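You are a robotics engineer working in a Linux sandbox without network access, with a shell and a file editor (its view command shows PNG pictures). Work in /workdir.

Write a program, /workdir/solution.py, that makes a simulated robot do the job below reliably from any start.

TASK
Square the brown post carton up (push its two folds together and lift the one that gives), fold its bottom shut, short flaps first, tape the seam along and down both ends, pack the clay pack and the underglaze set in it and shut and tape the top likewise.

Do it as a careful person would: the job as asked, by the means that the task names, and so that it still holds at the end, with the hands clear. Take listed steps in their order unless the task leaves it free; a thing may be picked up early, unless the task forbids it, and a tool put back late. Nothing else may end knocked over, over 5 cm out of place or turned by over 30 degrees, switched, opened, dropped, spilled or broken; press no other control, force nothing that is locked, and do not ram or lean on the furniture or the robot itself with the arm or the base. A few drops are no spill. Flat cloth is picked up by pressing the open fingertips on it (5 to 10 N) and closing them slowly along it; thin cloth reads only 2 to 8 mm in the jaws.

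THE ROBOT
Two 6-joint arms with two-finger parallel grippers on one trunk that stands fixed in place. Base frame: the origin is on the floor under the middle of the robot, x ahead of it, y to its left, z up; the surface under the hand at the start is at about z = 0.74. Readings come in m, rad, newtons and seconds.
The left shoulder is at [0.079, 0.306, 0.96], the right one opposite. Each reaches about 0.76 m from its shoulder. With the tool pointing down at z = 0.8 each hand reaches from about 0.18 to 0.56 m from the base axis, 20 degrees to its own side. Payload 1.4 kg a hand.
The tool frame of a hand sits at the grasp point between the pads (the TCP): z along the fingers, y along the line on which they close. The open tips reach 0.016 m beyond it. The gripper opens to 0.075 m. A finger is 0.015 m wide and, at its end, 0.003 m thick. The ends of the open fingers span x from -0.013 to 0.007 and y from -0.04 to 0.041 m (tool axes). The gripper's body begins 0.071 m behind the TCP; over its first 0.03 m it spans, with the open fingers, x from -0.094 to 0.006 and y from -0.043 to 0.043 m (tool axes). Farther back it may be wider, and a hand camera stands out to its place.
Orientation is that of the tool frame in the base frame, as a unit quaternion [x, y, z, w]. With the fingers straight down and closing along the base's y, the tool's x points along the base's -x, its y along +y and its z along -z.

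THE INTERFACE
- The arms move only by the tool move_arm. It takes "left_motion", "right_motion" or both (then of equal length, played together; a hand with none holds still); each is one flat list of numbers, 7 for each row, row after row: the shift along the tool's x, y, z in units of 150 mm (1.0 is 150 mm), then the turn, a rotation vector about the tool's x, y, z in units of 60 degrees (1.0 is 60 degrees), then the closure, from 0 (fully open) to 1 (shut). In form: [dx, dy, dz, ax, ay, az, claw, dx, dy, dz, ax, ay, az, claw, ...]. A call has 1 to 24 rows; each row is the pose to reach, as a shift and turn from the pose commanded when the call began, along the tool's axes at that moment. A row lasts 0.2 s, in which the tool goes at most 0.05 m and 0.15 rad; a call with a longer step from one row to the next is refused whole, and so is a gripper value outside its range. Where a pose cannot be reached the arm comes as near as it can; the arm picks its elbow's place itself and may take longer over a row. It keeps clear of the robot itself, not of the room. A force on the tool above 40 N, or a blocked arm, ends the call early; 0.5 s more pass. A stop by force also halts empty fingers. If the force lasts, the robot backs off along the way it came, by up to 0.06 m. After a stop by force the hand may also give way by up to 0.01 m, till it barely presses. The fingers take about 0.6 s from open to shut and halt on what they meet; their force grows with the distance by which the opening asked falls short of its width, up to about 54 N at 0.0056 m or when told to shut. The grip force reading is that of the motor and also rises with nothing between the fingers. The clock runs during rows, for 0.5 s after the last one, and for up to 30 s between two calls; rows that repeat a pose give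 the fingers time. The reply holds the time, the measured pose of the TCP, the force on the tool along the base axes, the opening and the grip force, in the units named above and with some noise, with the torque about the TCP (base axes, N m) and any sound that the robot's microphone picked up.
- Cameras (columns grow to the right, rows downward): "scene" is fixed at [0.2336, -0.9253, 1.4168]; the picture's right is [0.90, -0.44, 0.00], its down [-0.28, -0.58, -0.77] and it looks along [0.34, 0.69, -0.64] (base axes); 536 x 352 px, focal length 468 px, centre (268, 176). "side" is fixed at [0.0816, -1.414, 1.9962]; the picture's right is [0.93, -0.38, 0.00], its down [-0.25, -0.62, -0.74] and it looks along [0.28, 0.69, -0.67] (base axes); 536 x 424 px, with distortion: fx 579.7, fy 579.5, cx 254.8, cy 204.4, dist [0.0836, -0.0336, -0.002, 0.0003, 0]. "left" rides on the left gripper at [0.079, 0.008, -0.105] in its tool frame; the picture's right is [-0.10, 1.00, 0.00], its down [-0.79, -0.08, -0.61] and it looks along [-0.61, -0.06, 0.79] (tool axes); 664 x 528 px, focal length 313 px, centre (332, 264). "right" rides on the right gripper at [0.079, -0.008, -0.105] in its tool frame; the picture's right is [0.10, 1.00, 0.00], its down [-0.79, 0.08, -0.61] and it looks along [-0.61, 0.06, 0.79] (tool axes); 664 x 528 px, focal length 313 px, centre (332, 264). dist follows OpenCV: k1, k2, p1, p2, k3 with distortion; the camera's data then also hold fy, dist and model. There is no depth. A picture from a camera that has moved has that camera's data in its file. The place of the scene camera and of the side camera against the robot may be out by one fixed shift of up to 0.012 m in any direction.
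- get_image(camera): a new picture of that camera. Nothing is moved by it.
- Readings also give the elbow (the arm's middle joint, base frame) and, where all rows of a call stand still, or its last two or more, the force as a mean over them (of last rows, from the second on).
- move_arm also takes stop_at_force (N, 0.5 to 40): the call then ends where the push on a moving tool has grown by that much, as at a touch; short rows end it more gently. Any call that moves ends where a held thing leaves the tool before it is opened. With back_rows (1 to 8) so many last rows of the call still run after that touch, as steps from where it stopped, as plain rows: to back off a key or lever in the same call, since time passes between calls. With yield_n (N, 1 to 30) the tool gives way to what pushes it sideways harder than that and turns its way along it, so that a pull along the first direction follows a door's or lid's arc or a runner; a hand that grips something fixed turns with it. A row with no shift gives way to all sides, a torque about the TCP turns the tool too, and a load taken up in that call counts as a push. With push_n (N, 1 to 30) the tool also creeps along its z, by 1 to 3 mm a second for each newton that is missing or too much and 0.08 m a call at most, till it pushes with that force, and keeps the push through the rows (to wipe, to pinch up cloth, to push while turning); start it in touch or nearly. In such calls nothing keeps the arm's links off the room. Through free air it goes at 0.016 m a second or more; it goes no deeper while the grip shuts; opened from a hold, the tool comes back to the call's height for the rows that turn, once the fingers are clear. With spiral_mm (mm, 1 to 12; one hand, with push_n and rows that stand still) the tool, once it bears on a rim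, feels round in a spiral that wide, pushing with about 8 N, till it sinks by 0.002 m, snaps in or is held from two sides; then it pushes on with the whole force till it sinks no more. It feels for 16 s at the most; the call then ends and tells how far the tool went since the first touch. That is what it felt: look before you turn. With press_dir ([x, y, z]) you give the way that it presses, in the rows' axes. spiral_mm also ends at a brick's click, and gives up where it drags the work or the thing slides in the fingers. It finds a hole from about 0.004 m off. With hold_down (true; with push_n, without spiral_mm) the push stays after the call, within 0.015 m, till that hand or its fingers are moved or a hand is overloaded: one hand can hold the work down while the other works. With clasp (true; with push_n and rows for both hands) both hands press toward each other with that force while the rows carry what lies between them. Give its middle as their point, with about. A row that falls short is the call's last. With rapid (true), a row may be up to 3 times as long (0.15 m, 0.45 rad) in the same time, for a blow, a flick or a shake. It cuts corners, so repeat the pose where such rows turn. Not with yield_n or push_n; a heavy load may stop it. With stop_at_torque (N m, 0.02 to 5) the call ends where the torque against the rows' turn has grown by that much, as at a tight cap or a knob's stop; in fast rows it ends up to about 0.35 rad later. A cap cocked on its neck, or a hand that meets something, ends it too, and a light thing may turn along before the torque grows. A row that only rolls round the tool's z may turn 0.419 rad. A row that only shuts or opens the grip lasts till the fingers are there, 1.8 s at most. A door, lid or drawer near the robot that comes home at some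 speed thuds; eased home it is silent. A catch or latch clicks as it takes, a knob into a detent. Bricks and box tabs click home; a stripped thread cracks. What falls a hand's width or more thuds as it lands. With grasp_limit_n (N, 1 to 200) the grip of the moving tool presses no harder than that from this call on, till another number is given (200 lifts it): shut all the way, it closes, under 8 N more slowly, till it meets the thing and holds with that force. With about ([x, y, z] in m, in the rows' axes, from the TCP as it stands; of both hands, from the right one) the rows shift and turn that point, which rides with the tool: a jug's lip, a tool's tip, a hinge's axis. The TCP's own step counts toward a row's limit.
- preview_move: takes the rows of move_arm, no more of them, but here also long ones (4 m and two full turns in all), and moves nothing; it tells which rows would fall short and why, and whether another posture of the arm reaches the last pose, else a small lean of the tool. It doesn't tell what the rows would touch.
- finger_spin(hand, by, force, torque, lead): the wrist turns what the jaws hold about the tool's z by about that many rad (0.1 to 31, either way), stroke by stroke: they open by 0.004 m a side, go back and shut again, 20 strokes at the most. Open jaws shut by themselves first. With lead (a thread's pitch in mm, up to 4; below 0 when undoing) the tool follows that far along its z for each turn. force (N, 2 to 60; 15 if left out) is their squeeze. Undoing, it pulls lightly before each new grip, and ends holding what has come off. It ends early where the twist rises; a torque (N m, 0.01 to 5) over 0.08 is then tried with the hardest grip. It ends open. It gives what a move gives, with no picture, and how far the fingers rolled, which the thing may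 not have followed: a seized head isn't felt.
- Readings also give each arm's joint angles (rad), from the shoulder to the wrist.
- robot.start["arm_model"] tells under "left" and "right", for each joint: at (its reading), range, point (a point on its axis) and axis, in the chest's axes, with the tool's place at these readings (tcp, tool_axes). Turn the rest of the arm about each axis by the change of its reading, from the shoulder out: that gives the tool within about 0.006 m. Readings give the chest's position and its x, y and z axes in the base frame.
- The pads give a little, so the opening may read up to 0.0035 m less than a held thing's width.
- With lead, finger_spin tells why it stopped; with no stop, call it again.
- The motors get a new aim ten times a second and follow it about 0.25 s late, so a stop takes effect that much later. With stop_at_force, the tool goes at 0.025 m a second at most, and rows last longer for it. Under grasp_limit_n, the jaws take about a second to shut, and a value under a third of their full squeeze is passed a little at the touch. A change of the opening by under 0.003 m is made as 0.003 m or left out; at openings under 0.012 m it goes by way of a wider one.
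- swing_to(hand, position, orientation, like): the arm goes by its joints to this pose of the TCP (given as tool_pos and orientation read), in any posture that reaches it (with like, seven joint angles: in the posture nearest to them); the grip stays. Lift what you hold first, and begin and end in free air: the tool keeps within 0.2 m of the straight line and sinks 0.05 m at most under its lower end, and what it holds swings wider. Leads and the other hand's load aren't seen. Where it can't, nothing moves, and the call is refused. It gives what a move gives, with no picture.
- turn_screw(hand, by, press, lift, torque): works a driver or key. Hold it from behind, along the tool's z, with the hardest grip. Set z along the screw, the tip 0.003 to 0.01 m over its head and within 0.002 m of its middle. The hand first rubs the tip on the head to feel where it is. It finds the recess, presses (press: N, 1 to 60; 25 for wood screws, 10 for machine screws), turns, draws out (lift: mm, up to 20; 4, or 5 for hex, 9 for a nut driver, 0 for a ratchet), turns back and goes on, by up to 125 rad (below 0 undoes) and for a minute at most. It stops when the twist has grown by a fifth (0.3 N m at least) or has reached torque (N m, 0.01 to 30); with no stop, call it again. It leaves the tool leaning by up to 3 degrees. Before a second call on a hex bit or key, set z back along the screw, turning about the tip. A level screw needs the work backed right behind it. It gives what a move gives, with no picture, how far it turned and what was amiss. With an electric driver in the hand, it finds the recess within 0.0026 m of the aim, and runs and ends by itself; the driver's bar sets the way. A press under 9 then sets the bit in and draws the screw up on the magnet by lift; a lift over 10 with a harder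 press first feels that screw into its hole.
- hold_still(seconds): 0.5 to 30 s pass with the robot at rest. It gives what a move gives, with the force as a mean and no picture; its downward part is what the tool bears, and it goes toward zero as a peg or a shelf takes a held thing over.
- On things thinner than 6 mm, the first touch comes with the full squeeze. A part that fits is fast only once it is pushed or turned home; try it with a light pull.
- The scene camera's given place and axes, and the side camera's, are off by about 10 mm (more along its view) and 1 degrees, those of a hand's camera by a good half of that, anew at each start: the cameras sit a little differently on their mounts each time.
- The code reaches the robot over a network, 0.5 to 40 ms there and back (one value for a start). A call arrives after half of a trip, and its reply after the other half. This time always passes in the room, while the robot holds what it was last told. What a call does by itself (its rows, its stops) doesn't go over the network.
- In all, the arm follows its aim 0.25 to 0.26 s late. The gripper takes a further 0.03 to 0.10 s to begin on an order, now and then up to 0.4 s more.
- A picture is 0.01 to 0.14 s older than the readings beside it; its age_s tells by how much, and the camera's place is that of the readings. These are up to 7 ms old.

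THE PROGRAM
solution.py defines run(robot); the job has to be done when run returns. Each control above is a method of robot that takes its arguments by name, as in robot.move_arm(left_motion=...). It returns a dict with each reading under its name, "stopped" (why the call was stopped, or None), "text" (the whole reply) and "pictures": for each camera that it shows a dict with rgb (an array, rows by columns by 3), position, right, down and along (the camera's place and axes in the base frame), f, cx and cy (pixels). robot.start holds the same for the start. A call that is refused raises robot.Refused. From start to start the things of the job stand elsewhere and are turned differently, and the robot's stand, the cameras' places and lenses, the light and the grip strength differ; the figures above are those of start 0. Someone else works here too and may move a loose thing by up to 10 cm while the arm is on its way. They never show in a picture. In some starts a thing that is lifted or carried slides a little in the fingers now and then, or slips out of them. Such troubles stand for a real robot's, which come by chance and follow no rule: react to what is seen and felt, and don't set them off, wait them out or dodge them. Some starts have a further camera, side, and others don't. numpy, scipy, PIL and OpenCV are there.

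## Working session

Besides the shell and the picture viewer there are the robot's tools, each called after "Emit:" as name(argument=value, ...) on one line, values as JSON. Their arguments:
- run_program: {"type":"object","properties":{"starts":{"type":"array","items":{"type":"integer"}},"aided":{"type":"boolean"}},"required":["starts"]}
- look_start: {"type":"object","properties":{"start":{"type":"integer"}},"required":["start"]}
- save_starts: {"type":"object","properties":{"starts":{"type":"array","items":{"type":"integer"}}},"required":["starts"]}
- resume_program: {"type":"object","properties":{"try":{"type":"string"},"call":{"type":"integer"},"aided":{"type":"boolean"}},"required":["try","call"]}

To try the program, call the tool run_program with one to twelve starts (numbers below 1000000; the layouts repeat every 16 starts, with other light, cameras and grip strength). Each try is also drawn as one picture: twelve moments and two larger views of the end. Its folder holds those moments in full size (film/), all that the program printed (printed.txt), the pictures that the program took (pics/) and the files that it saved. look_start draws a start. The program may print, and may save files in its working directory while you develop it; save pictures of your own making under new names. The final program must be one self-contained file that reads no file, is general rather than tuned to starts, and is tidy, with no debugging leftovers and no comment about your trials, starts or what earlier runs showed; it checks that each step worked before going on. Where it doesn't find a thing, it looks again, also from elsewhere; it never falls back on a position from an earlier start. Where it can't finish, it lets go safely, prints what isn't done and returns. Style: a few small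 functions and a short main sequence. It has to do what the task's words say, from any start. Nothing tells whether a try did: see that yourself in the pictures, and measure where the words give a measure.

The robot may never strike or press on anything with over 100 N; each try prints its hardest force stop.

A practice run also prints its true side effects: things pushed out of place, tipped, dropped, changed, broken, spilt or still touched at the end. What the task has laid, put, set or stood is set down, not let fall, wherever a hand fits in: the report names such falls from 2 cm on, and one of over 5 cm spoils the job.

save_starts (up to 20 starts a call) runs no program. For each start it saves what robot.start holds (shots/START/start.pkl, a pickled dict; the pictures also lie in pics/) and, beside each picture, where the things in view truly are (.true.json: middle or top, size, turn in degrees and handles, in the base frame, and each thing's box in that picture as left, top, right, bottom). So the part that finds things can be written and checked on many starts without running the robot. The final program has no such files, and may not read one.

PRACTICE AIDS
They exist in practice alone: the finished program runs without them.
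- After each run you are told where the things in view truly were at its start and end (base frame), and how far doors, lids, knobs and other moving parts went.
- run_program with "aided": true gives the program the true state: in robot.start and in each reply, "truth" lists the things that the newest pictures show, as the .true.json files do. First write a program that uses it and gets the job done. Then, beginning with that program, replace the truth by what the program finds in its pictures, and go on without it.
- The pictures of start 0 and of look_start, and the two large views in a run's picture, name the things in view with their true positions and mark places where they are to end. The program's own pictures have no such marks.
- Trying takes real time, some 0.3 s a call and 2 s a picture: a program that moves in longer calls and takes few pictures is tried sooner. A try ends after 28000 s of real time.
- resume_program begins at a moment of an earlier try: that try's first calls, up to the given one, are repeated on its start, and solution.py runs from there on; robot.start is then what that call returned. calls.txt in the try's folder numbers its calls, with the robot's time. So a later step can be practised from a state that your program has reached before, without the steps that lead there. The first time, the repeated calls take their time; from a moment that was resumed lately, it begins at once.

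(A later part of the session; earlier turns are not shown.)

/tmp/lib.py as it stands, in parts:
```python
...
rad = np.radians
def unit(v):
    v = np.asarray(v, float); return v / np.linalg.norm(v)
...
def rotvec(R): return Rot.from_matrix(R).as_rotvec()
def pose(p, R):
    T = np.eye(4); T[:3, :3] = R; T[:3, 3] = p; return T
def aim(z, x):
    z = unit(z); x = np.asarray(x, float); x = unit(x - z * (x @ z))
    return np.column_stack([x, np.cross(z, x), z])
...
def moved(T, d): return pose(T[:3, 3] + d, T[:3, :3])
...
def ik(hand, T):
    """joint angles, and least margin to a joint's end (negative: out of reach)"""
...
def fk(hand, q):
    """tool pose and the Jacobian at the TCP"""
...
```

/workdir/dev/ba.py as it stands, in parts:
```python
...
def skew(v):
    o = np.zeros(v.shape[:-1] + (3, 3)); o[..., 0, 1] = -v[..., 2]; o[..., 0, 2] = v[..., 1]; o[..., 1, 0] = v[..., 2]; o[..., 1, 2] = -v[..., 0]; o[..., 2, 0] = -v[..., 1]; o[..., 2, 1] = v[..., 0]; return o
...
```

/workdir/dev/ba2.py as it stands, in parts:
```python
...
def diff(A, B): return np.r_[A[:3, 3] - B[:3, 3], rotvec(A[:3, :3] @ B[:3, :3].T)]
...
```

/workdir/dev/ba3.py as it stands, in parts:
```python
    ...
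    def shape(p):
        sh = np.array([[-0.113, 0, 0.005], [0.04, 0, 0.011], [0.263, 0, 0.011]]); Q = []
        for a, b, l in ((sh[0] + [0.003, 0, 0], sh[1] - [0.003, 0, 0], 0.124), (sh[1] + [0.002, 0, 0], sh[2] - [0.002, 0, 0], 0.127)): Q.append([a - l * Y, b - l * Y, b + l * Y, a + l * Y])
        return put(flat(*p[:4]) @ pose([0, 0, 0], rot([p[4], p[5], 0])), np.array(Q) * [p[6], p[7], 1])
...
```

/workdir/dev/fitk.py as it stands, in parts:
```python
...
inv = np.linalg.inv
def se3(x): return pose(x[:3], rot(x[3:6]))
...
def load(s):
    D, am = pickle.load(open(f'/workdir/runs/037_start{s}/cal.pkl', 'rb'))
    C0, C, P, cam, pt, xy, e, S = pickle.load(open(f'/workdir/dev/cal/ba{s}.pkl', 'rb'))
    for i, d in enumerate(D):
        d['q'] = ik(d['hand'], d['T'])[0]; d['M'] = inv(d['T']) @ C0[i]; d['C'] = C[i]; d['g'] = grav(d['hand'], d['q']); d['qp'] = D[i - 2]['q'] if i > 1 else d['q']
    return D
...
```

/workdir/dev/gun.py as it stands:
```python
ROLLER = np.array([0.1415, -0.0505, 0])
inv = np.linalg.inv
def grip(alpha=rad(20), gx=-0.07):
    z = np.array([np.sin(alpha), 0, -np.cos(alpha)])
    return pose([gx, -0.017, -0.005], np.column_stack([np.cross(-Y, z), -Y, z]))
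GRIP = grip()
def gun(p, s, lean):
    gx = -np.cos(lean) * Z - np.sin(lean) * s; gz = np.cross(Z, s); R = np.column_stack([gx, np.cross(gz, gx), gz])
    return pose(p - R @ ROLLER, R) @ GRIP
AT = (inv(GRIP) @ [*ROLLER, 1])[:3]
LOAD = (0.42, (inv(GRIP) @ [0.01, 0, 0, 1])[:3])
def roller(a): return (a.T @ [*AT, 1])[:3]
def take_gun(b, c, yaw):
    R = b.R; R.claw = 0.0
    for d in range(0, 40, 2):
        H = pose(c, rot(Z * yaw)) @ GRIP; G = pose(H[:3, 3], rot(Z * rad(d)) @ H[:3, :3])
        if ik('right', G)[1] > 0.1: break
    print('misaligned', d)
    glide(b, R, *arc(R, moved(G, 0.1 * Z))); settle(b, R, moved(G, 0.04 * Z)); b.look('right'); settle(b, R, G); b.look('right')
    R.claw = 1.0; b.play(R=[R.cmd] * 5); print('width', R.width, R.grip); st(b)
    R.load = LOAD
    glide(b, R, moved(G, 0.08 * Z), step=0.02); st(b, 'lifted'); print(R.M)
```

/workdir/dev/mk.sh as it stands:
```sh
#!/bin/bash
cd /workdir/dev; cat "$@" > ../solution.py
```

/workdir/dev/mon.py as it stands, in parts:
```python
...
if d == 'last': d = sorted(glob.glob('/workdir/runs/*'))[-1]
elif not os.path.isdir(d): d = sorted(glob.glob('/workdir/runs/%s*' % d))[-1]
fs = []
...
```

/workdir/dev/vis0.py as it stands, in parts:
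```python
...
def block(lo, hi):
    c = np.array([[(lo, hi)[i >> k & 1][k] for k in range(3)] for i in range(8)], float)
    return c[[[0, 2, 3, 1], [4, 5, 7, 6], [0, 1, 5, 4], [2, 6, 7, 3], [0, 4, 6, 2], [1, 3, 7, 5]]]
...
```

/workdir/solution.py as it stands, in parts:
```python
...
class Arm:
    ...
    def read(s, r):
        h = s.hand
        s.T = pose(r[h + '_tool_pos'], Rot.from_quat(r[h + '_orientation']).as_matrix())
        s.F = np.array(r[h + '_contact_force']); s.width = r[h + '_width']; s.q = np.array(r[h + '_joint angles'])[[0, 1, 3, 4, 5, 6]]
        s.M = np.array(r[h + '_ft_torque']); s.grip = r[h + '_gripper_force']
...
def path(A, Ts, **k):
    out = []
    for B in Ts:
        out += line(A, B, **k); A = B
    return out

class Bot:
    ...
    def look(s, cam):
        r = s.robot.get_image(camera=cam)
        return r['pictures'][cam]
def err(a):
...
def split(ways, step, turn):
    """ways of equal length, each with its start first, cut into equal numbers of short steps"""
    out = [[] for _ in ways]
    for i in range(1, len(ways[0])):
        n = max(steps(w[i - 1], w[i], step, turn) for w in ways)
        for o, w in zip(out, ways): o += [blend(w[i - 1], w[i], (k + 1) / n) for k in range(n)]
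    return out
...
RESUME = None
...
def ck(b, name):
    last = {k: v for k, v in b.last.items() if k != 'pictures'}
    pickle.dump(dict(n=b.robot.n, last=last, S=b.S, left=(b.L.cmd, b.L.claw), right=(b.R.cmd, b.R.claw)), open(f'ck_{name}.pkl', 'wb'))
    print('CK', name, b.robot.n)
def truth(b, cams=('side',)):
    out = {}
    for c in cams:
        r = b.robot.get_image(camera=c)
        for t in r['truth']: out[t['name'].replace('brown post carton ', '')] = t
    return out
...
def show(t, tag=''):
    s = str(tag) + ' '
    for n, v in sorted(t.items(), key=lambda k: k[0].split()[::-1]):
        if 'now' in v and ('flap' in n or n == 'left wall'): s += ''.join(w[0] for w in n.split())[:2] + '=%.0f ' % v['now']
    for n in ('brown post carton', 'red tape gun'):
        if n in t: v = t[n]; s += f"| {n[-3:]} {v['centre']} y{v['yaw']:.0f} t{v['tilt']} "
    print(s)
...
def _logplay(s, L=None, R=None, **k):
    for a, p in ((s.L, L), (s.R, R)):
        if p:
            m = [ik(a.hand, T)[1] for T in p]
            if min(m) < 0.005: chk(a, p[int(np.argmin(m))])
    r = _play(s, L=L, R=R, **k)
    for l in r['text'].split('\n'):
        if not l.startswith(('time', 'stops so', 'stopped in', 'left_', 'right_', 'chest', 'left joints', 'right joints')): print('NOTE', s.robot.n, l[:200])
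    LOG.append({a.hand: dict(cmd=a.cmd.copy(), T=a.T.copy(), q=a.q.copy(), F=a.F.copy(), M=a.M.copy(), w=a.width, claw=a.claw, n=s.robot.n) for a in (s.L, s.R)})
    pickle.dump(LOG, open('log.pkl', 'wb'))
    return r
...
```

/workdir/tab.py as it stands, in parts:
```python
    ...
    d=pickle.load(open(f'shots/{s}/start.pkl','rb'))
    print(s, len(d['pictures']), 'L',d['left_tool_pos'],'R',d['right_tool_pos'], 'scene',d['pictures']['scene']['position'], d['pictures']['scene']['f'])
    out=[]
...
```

```bash
cd /workdir/dev; cat > design.py <<'E'
from ba2 import *
rng = np.random.default_rng(3)
D = load(4); M = {d['hand']: d['M'] for d in D}
print({h: np.degrees(rotvec(m[:3, :3])) for h, m in M.items()}, M['left'][:3, 3])
def cam(h, q, x, mount=True):
    y = x[15 * (h == 'right'):][:15]; T = moved(fk(h, q + y[:6])[0], y[12:15])
    return T @ M[h] @ se3(y[6:12]) if mount else T
def jac(f):
    f0 = f(np.zeros(30)); return np.array([diff(f(1e-5 * e), f0) / 1e-5 for e in np.eye(30)]).T
def info(q):
    out = 0
    for h in ('left', 'right'):
        p = cam(h, q, np.zeros(30))[:3, 3] - [0.3, 0, 1.1]
        J = np.c_[jac(lambda x: cam(h, q, x)), np.block([[np.eye(3), -skew(p)], [np.zeros((3, 3)), np.eye(3)]]), np.r_[p, 0, 0, 0]] / np.repeat([0.0005, rad(0.11)], 3)[:, None]
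        out = out + J.T @ J
    return out
def spot(q):
    C = cam('left', q, np.zeros(30)); d = C[:3, :3] @ [0, -0.38, 1]
    return C[:3, 3] + d * (0.75 - C[2, 3]) / min(d[2], -0.01), np.degrees(np.arcsin(-unit(d)[2]))
cands = {'mid': [], 'out': []}
while min(len(v) for v in cands.values()) < 150:
    q = rng.uniform([-0.9, -0.9, 0.7, -0.3, 0.3, -1.7], [0.9, 0.8, 2.6, 1.4, 2.6, 1.7]); T = fk('left', q)[0]; p = T[:3, 3]; c = cam('left', q, np.zeros(30))[:3, 3]
    if not (0.22 < p[0] < 0.48 and 0.13 < p[1] < 0.5 and 0.96 < p[2] < 1.15 and c[2] > 1.0 and c[0] > 0.2 and c[1] > 0.1): continue
    s, el = spot(q)
    if el < 32: continue
    if 0.42 < s[0] < 0.62 and -0.15 < s[1] < 0.12: k = 'mid'
    elif 0.4 < s[0] < 0.6 and 0.25 < s[1] < 0.55: k = 'out'
    else: continue
    if len(cands[k]) < 400: cands[k].append(q)
I = {k: [info(q) for q in v] for k, v in cands.items()}
home = ik('left', pose([0.33, 0.2, 1.05], aim([0.2, -0.3, -0.9], -Z)))[0]
work = [pose([0.46, 0.11, 0.85], aim([0.5, -0.8, -0.2], -X)), pose([0.46, 0.11, 0.87], aim([-0.1, -0.8, -0.55], Z)), pose([0.36, 0.0, 0.75], aim([0.66, -0.1, -0.75], Y)), pose([0.46, 0.0, 0.92], aim([0.15, -0.7, -0.75], -Z)), pose([0.46, 0.0, 0.77], aim([0.1, 0, -1], Y)), pose([0.45, 0.35, 0.77], aim([0.1, 0, -1], -X))]
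G = np.vstack([jac(lambda x: inv(cam(h, home, x)) @ cam('left', ik('left', T)[0], x, False))[:3] for T in work for h in ('left', 'right')])
P0 = np.diag(np.r_[np.tile([0.05] * 6 + [0.005] * 3 + [0.01] * 3 + [0.02] * 3, 2), [1] * 7] ** -2.0)
def score(sel): return np.sqrt(np.trace(G @ inv(P0 + sum(I[k][i] for k, i in sel))[:30, :30] @ G.T) / (len(G) / 3)) * 1000
for nm, no in ((5, 3), (7, 3), (9, 3)):
    sel = [('mid', i) for i in range(nm)] + [('out', i) for i in range(no)]; print('random', score(sel))
    for _ in range(3):
        for j, (k, i) in enumerate(sel): sel[j] = min(((k, i) for i in range(len(I[k]))), key=lambda c: score(sel[:j] + [c] + sel[j + 1:]))
    print(nm, no, score(sel))
    for k, i in sel: q = cands[k][i]; print('  ', k, np.degrees(q).round().astype(int).tolist(), fk('left', q)[0][:3, 3].round(2), spot(q)[0].round(2), round(spot(q)[1]))
print(np.degrees(home), spot(home))
E
python3 design.py
```

```text
{'left': array([-28.5248, -31.323 ,  91.7046]), 'right': array([-30.6209, -27.7288,  81.1511])} [ 0.0791  0.0076 -0.1046]
random 2.0927505937367497
5 3 1.0766989013329507
   mid [20, -1, 82, 78, 69, -4] [0.31 0.15 1.09] [ 0.47 -0.08  0.75] 46
   mid [-43, 3, 145, 52, 20, 43] [0.28 0.28 0.96] [ 0.54 -0.01  0.75] 33
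   mid [12, 22, 80, 72, 60, -89] [0.44 0.18 0.97] [0.42 0.   0.75] 43
   mid [47, -41, 145, 30, 102, -58] [0.28 0.17 0.98] [ 0.48 -0.02  0.75] 37
   mid [7, 32, 63, 79, 49, -2] [0.43 0.15 1.02] [ 0.5  -0.13  0.75] 41
   out [42, 12, 106, 77, 134, -96] [0.37 0.22 1.  ] [0.43 0.41 0.75] 57
   out [-9, -17, 92, 80, 108, -77] [0.29 0.43 1.13] [0.47 0.51 0.75] 63
   out [26, 37, 73, 76, 142, 4] [0.45 0.26 0.97] [0.6  0.49 0.75] 38
random 1.4901273794468124
7 3 0.9816789743674637
   mid [20, -1, 82, 78, 69, -4] [0.31 0.15 1.09] [ 0.47 -0.08  0.75] 46
   mid [20, -1, 82, 78, 69, -4] [0.31 0.15 1.09] [ 0.47 -0.08  0.75] 46
   mid [-4, 28, 97, 48, 34, 82] [0.46 0.17 0.97] [ 0.52 -0.07  0.75] 49
   mid [-43, 3, 145, 52, 20, 43] [0.28 0.28 0.96] [ 0.54 -0.01  0.75] 33
   mid [12, 22, 80, 72, 60, -89] [0.44 0.18 0.97] [0.42 0.   0.75] 43
   mid [46, -26, 138, 29, 104, -39] [0.3  0.15 0.96] [0.48 0.03 0.75] 39
   mid [12, 22, 80, 72, 60, -89] [0.44 0.18 0.97] [0.42 0.   0.75] 43
   out [30, -7, 139, 41, 148, -97] [0.34 0.32 0.98] [0.49 0.54 0.75] 49
   out [39, 40, 72, 76, 133, -77] [0.46 0.16 0.96] [0.54 0.29 0.75] 64
   out [-41, 13, 73, 78, 72, -8] [0.35 0.49 1.06] [0.54 0.5  0.75] 51
random 1.2911961951474693
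9 3 0.9144588665018527
   mid [20, -1, 82, 78, 69, -4] [0.31 0.15 1.09] [ 0.47 -0.08  0.75] 46
   mid [-4, 28, 97, 48, 34, 82] [0.46 0.17 0.97] [ 0.52 -0.07  0.75] 49
   mid [-43, 3, 145, 52, 20, 43] [0.28 0.28 0.96] [ 0.54 -0.01  0.75] 33
   mid [20, -1, 82, 78, 69, -4] [0.31 0.15 1.09] [ 0.47 -0.08  0.75] 46
   mid [12, 22, 80, 72, 60, -89] [0.44 0.18 0.97] [0.42 0.   0.75] 43
   mid [-43, 3, 145, 52, 20, 43] [0.28 0.28 0.96] [ 0.54 -0.01  0.75] 33
   mid [46, -26, 138, 29, 104, -39] [0.3  0.15 0.96] [0.48 0.03 0.75] 39
   mid [12, 22, 80, 72, 60, -89] [0.44 0.18 0.97] [0.42 0.   0.75] 43
   mid [42, -26, 102, 70, 91, -41] [0.25 0.17 1.1 ] [ 0.45 -0.09  0.75] 43
   out [30, -7, 139, 41, 148, -97] [0.34 0.32 0.98] [0.49 0.54 0.75] 49
   out [39, 40, 72, 76, 133, -77] [0.46 0.16 0.96] [0.54 0.29 0.75] 64
   out [-41, 13, 73, 78, 72, -8] [0.35 0.49 1.06] [0.54 0.5  0.75] 51
[ 17.7154  -3.0269  91.2189  74.4219  76.5861 -36.5344] (array([0.4269, 0.0452, 0.75  ]), np.float64(51.2495349705402))
```

```bash
mkdir -p /workdir/src; cd /workdir/src; cat > p1_core.py <<'E'
"""Square up, shut, pack and tape a post carton with two soft arms and their hand cameras.

Places are in the base frame with heights counted from the table top. On the carton, u runs
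along the seam to the robot's right and v runs away from the robot.
"""
import cv2
import numpy as np
from scipy.optimize import least_squares, minimize
from scipy.spatial.transform import Rotation

X, Y, Z = np.eye(3)
rad, norm, inv = np.radians, np.linalg.norm, np.linalg.inv


class Trouble(Exception):
    """Something did not go as planned."""


# ---------------------------------------------------------------- geometry

def unit(v):
    return np.asarray(v, float) / norm(v, axis=-1, keepdims=True)


def rot(v):
    return cv2.Rodrigues(np.asarray(v, float))[0]


def pose(p, R=np.eye(3)):
    T = np.eye(4)
    T[:3, :3], T[:3, 3] = R, p
    return T


def screw(x):
    """The pose for a shift and a rotation vector."""
    return pose(x[:3], rot(x[3:6]))


def between(A, B):
    """The shift and the rotation vector that lead from A to B, in A's axes."""
    D = inv(A) @ B
    return np.r_[D[:3, 3], Rotation.from_matrix(D[:3, :3]).as_rotvec()]


def put(T, points):
    return points @ T[:3, :3].T + T[:3, 3]


def moved(T, shift):
    return pose(shift) @ T


def wrap(angle, period=2 * np.pi):
    return (angle + period / 2) % period - period / 2


def tip(p, along, x):
    """The tool pose with the fingertips at p, pointing along a direction."""
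    z = unit(along)
    y = unit(np.cross(z, x))
    return pose(p - 0.016 * z, np.column_stack([np.cross(y, z), y, z]))


# ---------------------------------------------------------------- arms

LOW = np.array([-2.52, -1.47, 0.48, -1.47, 0.10, -1.99])
HIGH = np.array([2.95, 1.99, 2.99, 1.47, 3.04, 1.99])
UPPER, FORE, ELBOW_BEND = 0.264, 0.2523, 0.2402
STIFFNESS = np.array([80, 80, 80, 10, 10, 10.0])
FLEX = np.array([0.0012, 0.0012, 0.0012, 0.008, 0.010, 0.012])
FRICTION = np.array([0.0035, 0.0105, 0.0075, 0.0045, 0.0055, 0.0045])
HAND_WEIGHT, HAND_MIDDLE = np.array([0, 22, 8, 7, 8, 10.0]), np.array([-0.032, 0, -0.096])
TIPS = 0.016 * Z


class Arm:
    """One arm. `read` and `sent` are motor angles; `q` and `T` are the true angles and tool pose."""

    def __init__(self, bot, name, side):
        self.bot, self.name, self.side = bot, name, side
        self.claw, self.load = 0.0, (0.0, TIPS)
        self.set_errors(np.zeros(18))
        self.update(bot.robot.start)
        self.sent = self.read
        picture = bot.robot.start["pictures"][name]
        axes = np.column_stack([picture[k] for k in ("right", "down", "along")])
        self.mount = inv(self.place(self.read)) @ pose(picture["position"] - 0.74 * Z, axes)

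    def set_errors(self, x):
        """Take the zero errors of the joints, and the errors of the shoulder's and camera's place."""
        self.zero, self.skew = x[:6], screw(x[12:])
        self.base = moved(screw(x[6:12]), [0.06, -0.3 * self.side, 0.22])

    def update(self, reply):
        self.read = np.delete(reply[self.name + "_joint angles"], 2)
        self.width = reply[self.name + "_width"]

    @property
    def q(self):
        return self.read + self.bend(self.read)

    @property
    def T(self):
        return self.place(self.q)

    def chain(self, q):
        """The tool pose seen from the shoulder, and the Jacobian."""
        turn, aside, roll = self.side * np.array([q[0], np.pi / 2 - q[4], q[5]])
        out, n = np.array([[np.cos(turn), np.sin(turn), 0], [-np.sin(turn), np.cos(turn), 0]])
        upper, fore, hand = (np.sin(t) * out + np.cos(t) * Z for t in np.cumsum(q[1:4]) - [0, ELBOW_BEND, 0])
        joints = np.cumsum([0 * Z, 0.02 * out, UPPER * upper, FORE * fore, 0.074 * hand, 0 * Z], 0)
        z, x0 = np.cos(aside) * hand + np.sin(aside) * n, np.cross(n, hand)
        x = np.cos(roll) * x0 + np.sin(roll) * np.cross(z, x0)
        p = joints[-1] + 0.1663 * z + 0.044 * x
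        axes = np.array([self.side * Z, n, n, n, self.side * x0, self.side * z])
        return pose(p, np.column_stack([x, np.cross(z, x), z])), np.c_[np.cross(axes, p - joints), axes].T

    def place(self, q):
        return self.base @ self.chain(q)[0]

    def angles(self, T):
        """The joint angles for a tool pose, whether or not they are in range."""
        x, _, z, p = (inv(self.base) @ T)[:3].T
        wrist = p - 0.1663 * z - 0.044 * x
        out = unit(wrist * [1, 1, 0])
        n, pitch = np.cross(Z, out), np.arctan2(-z[2], z @ out)
        hand = np.cos(pitch) * out - np.sin(pitch) * Z
        w, x0 = wrist - 0.074 * hand - 0.02 * out, np.cross(n, hand)
        elbow = np.arccos(np.clip((w @ w - UPPER**2 - FORE**2) / (2 * UPPER * FORE), -1, 1))
        lift = np.arctan2(w @ out, w[2]) - np.arctan2(FORE * np.sin(elbow), UPPER + FORE * np.cos(elbow))
        turn, aside = np.arctan2(out[1], out[0]), np.arcsin(z @ n)
        roll = np.arctan2(np.cross(x0, x) @ z, x0 @ x)
        return np.array([self.side * turn, lift, elbow + ELBOW_BEND, pitch + np.pi / 2 - lift - elbow - ELBOW_BEND,
                         np.pi / 2 - self.side * aside, self.side * roll])

    def margin(self, T):
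        """How far the pose is from the end of a joint; below zero it is out of reach."""
        q = self.angles(T) - self.zero
        return min(*(q - LOW), *(HIGH - q))

    def reach(self, T):
        """Joint angles that put the fingertips where T has them, leaning as little as need be."""
        if self.margin(T) >= 0:
            return self.angles(T)
        low, high = LOW + self.zero, HIGH + self.zero
        miss = lambda q: between(T @ pose(TIPS), self.place(q) @ pose(TIPS)) * np.repeat([1, 0.02], 3)
        return least_squares(miss, np.clip(self.angles(T), low + 1e-3, high - 1e-3), bounds=(low, high)).x

    def torque(self, q, force, at):
        """The joint torques that give a force at a point of the tool."""
        T, J = self.chain(q)
        return J.T @ np.r_[force, np.cross(T[:3, :3] @ at, force)]

    def bend(self, q):
        """True less read joint angles."""
        weight, middle = self.load
        return self.zero + FLEX * (HAND_WEIGHT * self.torque(q, -Z, HAND_MIDDLE) + self.torque(q, -weight * Z, middle))

    def order(self, q, force=0 * Z, at=TIPS):
        """The motor angles that hold the soft arm at q while it pushes with a force."""
        weight, middle = self.load
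        return (q - self.bend(q) + self.torque(q, weight * Z, middle) / STIFFNESS
                + self.torque(q, force, at) * (1 / STIFFNESS + FLEX))

    def lead(self, qs, force=0 * Z, at=TIPS):
        """Motor angles that draw the arm through qs against the friction in its joints."""
        drag, orders = np.zeros(6), []
        for before, q in zip([self.q, *qs], qs):
            drag = np.clip(drag + 4 * (q - before), -FRICTION, FRICTION)
            orders.append(self.order(q, force, at) + drag)
        return orders

    def spring(self, T):
        """The force that holds the fingertips back from where T has them."""
        J = np.array([self.torque(self.q, e, TIPS) for e in (X, Y, Z)])
        return np.linalg.solve(J / STIFFNESS @ J.T, put(T, TIPS) - put(self.T, TIPS))

    def move(self, *poses, force=0 * Z, **how):
        self.bot.move({self: poses}, {self: force}, **how)

    def grip(self, claw):
        self.claw = claw
        self.bot.send({self: [self.sent] * 4})


def pieces(A, B, step, turn):
    d = between(A, B)
    return int(max(norm(d[:3]) / step, norm(d[3:]) / turn)) + 1


class Bot:
    """Both arms."""

    def __init__(self, robot):
        self.robot = robot
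        self.arms = self.left, self.right = Arm(self, "left", -1), Arm(self, "right", 1)

    def call(self, tool, **args):
        reply = getattr(self.robot, tool)(**args)
        for arm in self.arms:
            arm.update(reply)
        return reply

    def wait(self, seconds):
        self.call("hold_still", seconds=seconds)

    def send(self, orders):
        """Play motor angles, given for each arm in equal numbers."""
        arms = list(orders)
        rows = [np.array([arm.sent for arm in arms])]
        for goal in np.clip(np.stack(list(orders.values()), 1), LOW - 0.04, HIGH + 0.04):
            n = max(pieces(arm.place(a), arm.place(b), 0.047, 0.14) for arm, a, b in zip(arms, rows[-1], goal))
            rows += list(np.linspace(rows[-1], goal, n + 1)[1:])
        for i in range(1, len(rows), 24):
            part, motions = np.array(rows[i:i + 24]), {}
            for arm, qs in zip(arms, part.swapaxes(0, 1)):
                steps = [between(arm.place(arm.sent), arm.place(q)) / np.repeat([0.15, rad(60)], 3) for q in qs]
                motions[arm.name + "_motion"] = np.c_[steps, np.full(len(qs), arm.claw)].ravel().tolist()
                arm.sent = qs[-1]
            reply = self.call("move_arm", **motions)
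            if reply["stopped"]:
                for arm in arms:
                    arm.sent = arm.read
                raise Trouble(reply["stopped"])

    def move(self, ways, forces=None, at=TIPS, step=0.04):
        """Take each arm in straight lines through its poses, pushing with its force."""
        qs, now = {arm: [] for arm in ways}, [arm.T for arm in ways]
        for goals in zip(*ways.values()):
            n = max(pieces(A, B, step, min(0.12, 6 * step)) for A, B in zip(now, goals))
            for arm, A, B in zip(ways, now, goals):
                qs[arm] += [arm.reach(A @ screw(between(A, B) * k / n)) for k in range(1, n + 1)]
            now = goals
        self.send({arm: arm.lead(qs[arm], (forces or {}).get(arm, 0 * Z), at) for arm in ways})

    def swing(self, goals):
        """Take each arm by its joints through free air to its angles."""
        n = int(max(abs(q - arm.q).max() for arm, q in goals.items()) / 0.1) + 1
        ease = np.minimum(np.arange(1, n + 2) / n, 1)[:, None]
        self.send({arm: arm.lead(arm.q + ease * (q - arm.q)) for arm, q in goals.items()})

    def settle(self, goals, step=0.04):
        """Move to poses and then work off what friction leaves of the way."""
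        self.move({arm: [T] for arm, T in goals.items()}, step=step)
        for _ in range(3):
            orders = {}
            for arm, T in goals.items():
                q = arm.reach(T)
                if norm(put(arm.place(q), TIPS) - put(arm.T, TIPS)) > 0.001:
                    lag, miss = arm.sent - arm.order(arm.q), q - arm.q
                    fresh = np.clip(4 * miss, -FRICTION, FRICTION)
                    orders[arm] = [arm.order(q) + np.where((lag - fresh) * np.sign(miss) > 0, lag, fresh)]
            if orders:
                self.send(orders)
E
cat > p2_cal.py <<'E'


# ---------------------------------------------------------------- cameras

HOME = rad([20, -1, 82, 78, 69, -20])
SURVEY = rad([[42, -26, 102, 70, 91, -41], [46, -26, 138, 29, 104, -39], [12, 22, 80, 72, 60, -89],
              [7, 32, 63, 79, 49, -2], [-4, 28, 97, 48, 34, 82], [-43, 3, 145, 52, 20, 43],
              [-41, 13, 73, 78, 72, -8], [-9, -17, 92, 80, 108, -77], [30, -7, 139, 41, 148, -97],
              [39, 40, 72, 76, 133, -77], [26, 5, 80, 76, 105, 0], [20, -1, 82, 78, 69, -20]])
FINGERS = np.array([(220, 212), (264, 212), (264, 420), (305, 420), (305, 368), (395, 362), (388, 195), (432, 195),
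                    (478, 262), (570, 322), (622, 400), (550, 490), (550, 528), (130, 528), (130, 478), (55, 400),
                    (82, 348), (188, 262)])


class View:
    """A picture from a hand camera with open fingers."""

    def __init__(self, arm):
        picture = arm.bot.call("get_image", camera=arm.name)["pictures"][arm.name]
        self.arm, self.read, self.rgb = arm, arm.read, picture["rgb"]
        self.C = arm.T @ arm.mount @ arm.skew
        self.f, self.centre = picture["f"], np.array([picture["cx"], picture["cy"]]) - 0.5
        free = cv2.fillPoly(np.ones(self.rgb.shape[:2], np.uint8), [FINGERS], 0)
        self.free = free[:, ::-arm.side].copy()
        r, g, b = np.log(cv2.GaussianBlur(self.rgb.astype(np.float32), (0, 0), 0.7) + 25).transpose(2, 0, 1)
        self.tone = np.dstack([r - b, 2 * g - r - b, 0.2 * (r + g + b)])

    def project(self, points):
        p = (points - self.C[:3, 3]) @ self.C[:3, :3]
        return p[..., :2] / np.maximum(p[..., 2:], 0.01) * self.f + self.centre


def features(view):
    """Rays and descriptors of the picture's features."""
    points, looks = cv2.SIFT_create(1500, contrastThreshold=0.03).detectAndCompute(view.rgb, view.free)
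    xy = (np.array([p.pt for p in points]) - 0.25 - view.centre) / view.f
    return np.c_[xy, np.ones(len(xy))], np.sqrt(looks / looks.sum(1, keepdims=True))


def matches(views):
    """Rows of two view numbers and two rays that show the same point."""
    found, rows = [features(view) for view in views], []
    for a, (rays_a, looks_a) in enumerate(found):
        for b, (rays_b, looks_b) in enumerate(found[:a]):
            unlike = 1 - looks_a @ looks_b.T
            best, second = np.partition(unlike, 1)[:, :2].T
            clear = best < 0.6 * second
            p, q = rays_a[clear], rays_b[unlike.argmin(1)[clear]]
            if len(p) >= 15:
                _, agree = cv2.findEssentialMat(p[:, :2], q[:, :2], np.eye(3), cv2.USAC_MAGSAC, 0.999, 0.003)
                if agree is not None and agree.sum() >= 15:
                    k = np.flatnonzero(agree)[::agree.sum() // 50 + 1]
                    rows.append(np.c_[np.tile([a, b], (len(k), 1)), unit(p[k]), unit(q[k])])
    return np.vstack(rows)


def slopes(f, x, h):
    y = f(x)
    return np.array([(f(x + h * e) - y) / h for e in np.eye(len(x))]).T


def calibrate(bot, views):
    """Fit the arms' errors so that the rays to the same point meet; give the share that do."""
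    pairs = matches(views)
    a, b = pairs[:, :2].T.astype(int)
    spread = np.tile(np.repeat([0.012, 0.05, 0.05, 0.05, 0.05, 0.05, 0.02, 0.008, 0.005, 0.01], [1] * 6 + [3] * 4), 2)
    slack = np.repeat([0.0005, 0.0018], 3)

    def cameras(x):
        for arm, errors in zip(bot.arms, (x[:36] * spread).reshape(2, 18)):
            arm.set_errors(errors)
        return np.array([v.arm.place(v.read + v.arm.bend(v.read)) @ v.arm.mount @ v.arm.skew @ screw(play * slack)
                         for v, play in zip(views, x[36:].reshape(-1, 6))])

    def gaps(x):
        C = cameras(x)
        p, q = (C[a, :3, :3] @ pairs[:, 2:5, None])[..., 0], (C[b, :3, :3] @ pairs[:, 5:, None])[..., 0]
        base = C[a, :3, 3] - C[b, :3, 3]
        m, n = np.cross(base, p), np.cross(base, q)
        return (m * q).sum(1) / np.sqrt((m * m + n * n).sum(1)) * views[0].f

    x = np.zeros(36 + 6 * len(views))
    for k in range(24):
        if k % 4 == 0:
            J = slopes(gaps, x, 1e-4)
        r = gaps(x)
        w = 0.5 / (max(0.5, 30 * 0.7**k)**2 + r * r)
        x -= np.linalg.solve(J.T @ (w[:, None] * J) + np.eye(len(x)), J.T @ (w * r) + x)
    for view, C in zip(views, cameras(x)):
        view.C = C
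    return (abs(gaps(x)) < 1).mean()


def survey(bot):
    """Look at the table from many postures."""
    views = []
    for q in SURVEY:
        bot.swing({arm: q for arm in bot.arms})
        views += [View(arm) for arm in bot.arms]
    return views
E
cat > dbg.py <<'E'


# ======== dev layer
import pickle, base64, time
np.set_printoptions(precision=4, suppress=True, linewidth=200)
class Proxy:
    def __init__(s, robot, n): s._r, s.n, s.start, s.Refused, s.t, s.last = robot, n, robot.start, robot.Refused, 0, robot.start
    def __getattr__(s, k):
        f = getattr(s._r, k)
        def g(*a, **kw):
            s.n += 1
            r = s.last = f(*a, **kw); s.t = r.get('time', s.t)
            for l in r['text'].split('\n'):
                if k != 'get_image' and not l.startswith(('time', 'stops so', 'stopped in', 'left_', 'right_', 'chest', 'left joints', 'right joints')): print('NOTE', s.n, l[:200])
            return r
        return g
def begin(robot):
    if RESUME is None: return Bot(Proxy(robot, 0))
    d = pickle.loads(base64.b64decode(RESUME)); b = Bot.__new__(Bot); b.robot = Proxy(robot, d['n']); b.__dict__.update(d['bot'])
    b.arms = b.left, b.right = Arm.__new__(Arm), Arm.__new__(Arm)
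    for a, s in zip(b.arms, d['arms']): a.__dict__.update(s); a.bot = b
    for k, v in d.get('things', {}).items():
        t = globals()[v.pop('_cls')]; t = t.__new__(t); t.__dict__.update(v); setattr(b, k, t)
    if hasattr(b, 'clay'): b.packs = [b.clay, b.glaze]
    return b
def ck(b, name):
    plain = lambda v: isinstance(v, (int, float, str, np.ndarray, tuple, list, dict, np.floating)) and not (isinstance(v, (tuple, list)) and v and hasattr(v[0], '__dict__'))
    things = {k: dict(v.__dict__, _cls=type(v).__name__) for k, v in b.__dict__.items() if hasattr(v, 'shape') and callable(v.shape)}
    pickle.dump(dict(n=b.robot.n, bot={k: v for k, v in b.__dict__.items() if plain(v)}, things=things, arms=[{k: v for k, v in a.__dict__.items() if k != 'bot'} for a in b.arms]), open(f'ck_{name}.pkl', 'wb'))
    print('CK', name, b.robot.n, 't', b.robot.t)
def tr(r): return {t['name'].replace('brown post carton ', ''): t for t in r.get('truth', [])}
def truth(b, cams=('scene',)):
    out = {}
    for c in cams: out.update(tr(b.robot.get_image(camera=c)))
    return out
def show(t, tag=''):
    s = str(tag) + ' '
    for n, v in sorted(t.items(), key=lambda k: k[0].split()[::-1]):
        if 'now' in v and ('flap' in n or n == 'left wall'): s += ''.join(w[0] for w in n.split())[:2] + '=%.0f ' % v['now']
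    for n in ('brown post carton',):
        if n in t: v = t[n]; s += f"| {v['centre']} y{v['yaw']:.0f} t{v['tilt']} "
    print(s)
def st(b, tag=''):
    r = b.robot.last
    print(tag, *[f"{a.name[0].upper()} {(put(a.T, TIPS) * 1000).round().astype(int)} F{np.array(r[a.name + '_contact_force']).round().astype(int)}" for a in b.arms])
_reach = Arm.reach
LEAN = {}
def _logreach(s, T):
    q = _reach(s, T)
    if s.margin(T) < 0:
        d = between(T @ pose(TIPS), s.place(q) @ pose(TIPS)); k = (s.name, getattr(s.bot.robot, 'n', 0))
        LEAN[k] = max(LEAN.get(k, (0,)), (round(float(np.degrees(norm(d[3:]))), 1), round(float(norm(d[:3]) * 1000), 1), T[:3, 3].round(2).tolist(), np.degrees(s.angles(T)).round().tolist()))
    return q
Arm.reach = _logreach
_send = Bot.send
def _logsend(s, orders):
    for k, v in LEAN.items():
        if v[0] > 4: print('LEAN', k, v)
    LEAN.clear(); return _send(s, orders)
Bot.send = _logsend
def dumpviews(views, name, extra=None):
    pickle.dump(([dict(hand=v.arm.name, read=v.read, png=cv2.imencode('.png', v.rgb)[1], C=v.C, f=v.f, centre=v.centre) for v in views], extra), open(name + '.pkl', 'wb'))
E
cat > mk.py <<'E'
#!/usr/bin/env python3
"""mk.py [exp.py [run ck]]: no argument builds the final program"""
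import sys, glob, base64, pickle, os
os.chdir('/workdir/src')
src = ''.join(open(f).read() for f in sorted(glob.glob('p[0-9]_*.py')))
if len(sys.argv) > 1:
    res = 'None'
    if len(sys.argv) > 2:
        d = sorted(glob.glob('/workdir/runs/%s*' % ('' if sys.argv[2] == 'last' else sys.argv[2])))[-1]
        raw = open(f'{d}/ck_{sys.argv[3]}.pkl', 'rb').read()
        res = repr(base64.b64encode(raw).decode()); print('resume', os.path.basename(d), pickle.loads(raw)['n'])
    src += f'\nRESUME = {res}\n' + open('dbg.py').read() + open(sys.argv[1]).read()
compile(src, 'solution.py', 'exec')
open('../solution.py', 'w').write(src)
E
cat > x1.py <<'E'
def run(robot):
    b = begin(robot); t = time.process_time(); T = {}
    class V(View):
        def __init__(s, arm): super().__init__(arm); T.update(tr(b.robot.last))
    views = []
    for q in SURVEY:
        b.swing({arm: q for arm in b.arms}); views += [V(arm) for arm in b.arms]
    start = {k: v for k, v in robot.start.items() if k != 'pictures'}; start['pictures'] = {k: {a: c for a, c in v.items() if a != 'rgb'} for k, v in robot.start['pictures'].items()}
    dumpviews(views, 'survey', (start, T))
E
cat > off.py <<'E'
"""offline helpers"""
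import glob, pickle, sys, time, os
import numpy as np
exec(''.join(open(f).read() for f in sorted(glob.glob('/workdir/src/p[0-9]_*.py'))))
np.set_printoptions(precision=4, suppress=True, linewidth=200)
class Fake:
    def __init__(s, start): s.start = start
    def get_image(s, camera): return s.reply
def fakebot(start=None):
    return Bot(Fake(start or pickle.load(open('/workdir/shots/4/start.pkl', 'rb'))))
def loadviews(b, path, keepC=True):
    L, extra = pickle.load(open(path, 'rb')); out = []
    for d in L:
        r = dict(b.robot.start); r[d['hand'] + '_joint angles'] = np.insert(d['read'], 2, 0)
        r['pictures'] = {d['hand']: dict(rgb=cv2.imdecode(d['png'], 1), f=d['f'], cx=d['centre'][0] + .5, cy=d['centre'][1] + .5)}
        b.robot.reply = r; v = View(getattr(b, d['hand'])); out.append(v)
        if keepC: v.C = d['C']
    return out
def save(ims, cols=3, sc=1.0):
    ims = [cv2.resize(i, None, fx=sc, fy=sc, interpolation=cv2.INTER_AREA if sc < 1 else cv2.INTER_CUBIC) for i in ims]
    h = max(i.shape[0] for i in ims); w = max(i.shape[1] for i in ims); cols = min(cols, len(ims))
    out = np.zeros((h * ((len(ims) + cols - 1) // cols), w * cols, 3), np.uint8)
    for k, i in enumerate(ims): out[k // cols * h:k // cols * h + i.shape[0], k % cols * w:k % cols * w + i.shape[1]] = i
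    cv2.imwrite('/workdir/v/a.png', out[:, :, ::-1]); print(out.shape)
E
cat ../dev/col.py; python3 - <<'E'
import sys; sys.path.insert(0,'/workdir/src')
from off import *
b=fakebot(); L,R=b.arms
print(L.T[:3,3], b.robot.start['left_tool_pos'], L.angles(L.T)-L.q, R.angles(R.T)-R.q, L.bend(L.read)*57.3)
prev=None
for q in SURVEY:
    if prev is not None:
        P=[L.place(prev+(q-prev)*s) for s in np.linspace(0,1,20)]
        pts=np.array([put(T,np.array([[0,0.04,0.016],[0,-0.04,0.016],[0.095,0,-0.125],[-0.095,0.045,-0.06],[-0.095,-0.045,-0.06]])) for T in P])
        print(pts.min((0,1)).round(2), pts.max((0,1)).round(2))
    prev=q
E
```

```text
exec(open('base.py').read()); exec(open('gun.py').read())
def seg(a, b, r, n=5): return [(*(a + (b - a) * t), r) for t in np.linspace(0, 1, n)]
def hand_spheres(T, open_=0.0):
    P = [(0, 0, 0.008, 0.008 + open_), (-0.008, 0, -0.012, 0.014 + open_), (-0.02, 0, -0.035, 0.024 + open_), (-0.02, 0.02, -0.075, 0.03), (-0.02, -0.02, -0.075, 0.03),
         (-0.068, 0.02, -0.075, 0.03), (-0.068, -0.02, -0.075, 0.03), (-0.044, 0, -0.115, 0.04), (0.03, 0, -0.115, 0.012), (0.055, 0, -0.12, 0.012), (0.087, 0, -0.12, 0.02)]
    return [(*(T @ [*p[:3], 1])[:3], p[3]) for p in P]
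def arm_spheres(hand, T, open_=0.0):
    q, m = ik(hand, T); sg = 1 if hand == 'right' else -1; a = sg * q[0]
    r = np.array([np.cos(a), np.sin(a), 0]); up = lambda t: np.sin(t) * r + np.cos(t) * Z
    p1 = np.array([0.06, -0.3 * sg, 0.96]); p2 = p1 + 0.02 * r; p3 = p2 + 0.264 * up(q[1]); p4 = p3 + 0.2523 * up(q[1] + q[2] - 0.2402); w = p4 + 0.074 * up(q[1] + q[2] + q[3])
    k = p3 + 0.06 * up(q[1] + q[2] - np.pi / 2)
    return np.array(seg(p1 - 0.04 * Z, p2, 0.045, 2) + seg(p2, p3, 0.035) + seg(k, p4, 0.033) + seg(p4, w, 0.04, 3) + hand_spheres(T, open_)), m
def gun_spheres(T):
    G = T @ inv(GRIP)
    P = [(0.035 + 0.03 * np.cos(t), 0.0085 + 0.03 * np.sin(t), 0, 0.03) for t in np.arange(0, 6.2, 1.05)] + [(x, -0.017, 0, 0.018) for x in (-0.14, -0.11, -0.08, -0.05)] + [(0.09, -0.03, 0, 0.03), (0.13, -0.045, 0, 0.025)]
    return np.array([(*(G @ [*p[:3], 1])[:3], p[3]) for p in P])
def gap(A, B): return (np.linalg.norm(A[:, None, :3] - B[None, :, :3], axis=2) - A[:, None, 3] - B[None, :, 3]).min()
def boxgap(A, c, Rm, half):
    d = np.abs((A[:, :3] - c) @ Rm) - half
    return (np.linalg.norm(np.maximum(d, 0), axis=1) + np.minimum(d.max(1), 0) - A[:, 3]).min()
def robotgap(A): 
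    return min(boxgap(A, np.array([-0.04, 0, 0.875]), np.eye(3), np.array([0.15, 0.38, 0.03])), (np.linalg.norm(A[:, :2] - [-0.03, 0], axis=1) - 0.04 - A[:, 3]).min())
[0.3574 0.1665 0.2092] [0.3577, 0.1664, 0.952] [ 0.  0. -0.  0.  0.  0.] [ 0. -0.  0.  0.  0.  0.] [ 0.      0.508   0.1325 -0.0356  0.0207 -0.0002]
[0.19 0.07 0.19] [0.34 0.3  0.46]
[0.22 0.07 0.19] [0.48 0.32 0.34]
[0.34 0.11 0.22] [0.53 0.32 0.37]
[0.34 0.1  0.18] [0.54 0.27 0.38]
[0.2  0.15 0.14] [0.51 0.39 0.38]
[0.2  0.25 0.14] [0.42 0.58 0.41]
[0.19 0.31 0.29] [0.42 0.58 0.52]
[0.2  0.22 0.19] [0.39 0.47 0.52]
[0.25 0.04 0.19] [0.51 0.36 0.4 ]
[0.23 0.04 0.2 ] [0.51 0.24 0.42]
[0.23 0.1  0.3 ] [0.44 0.27 0.45]
```

```bash
cd /workdir/src; sed -i 's/\[42, -26, 102, 70, 91, -41\], \[46, -26, 138, 29, 104, -39\]/[36, -26, 102, 70, 86, -41], [42, -26, 138, 29, 100, -39]/; s/\[39, 40, 72, 76, 133, -77\]/[28, 36, 74, 76, 122, -70]/' p2_cal.py; python3 mk.py x1.py
```

```text
(no output)
```

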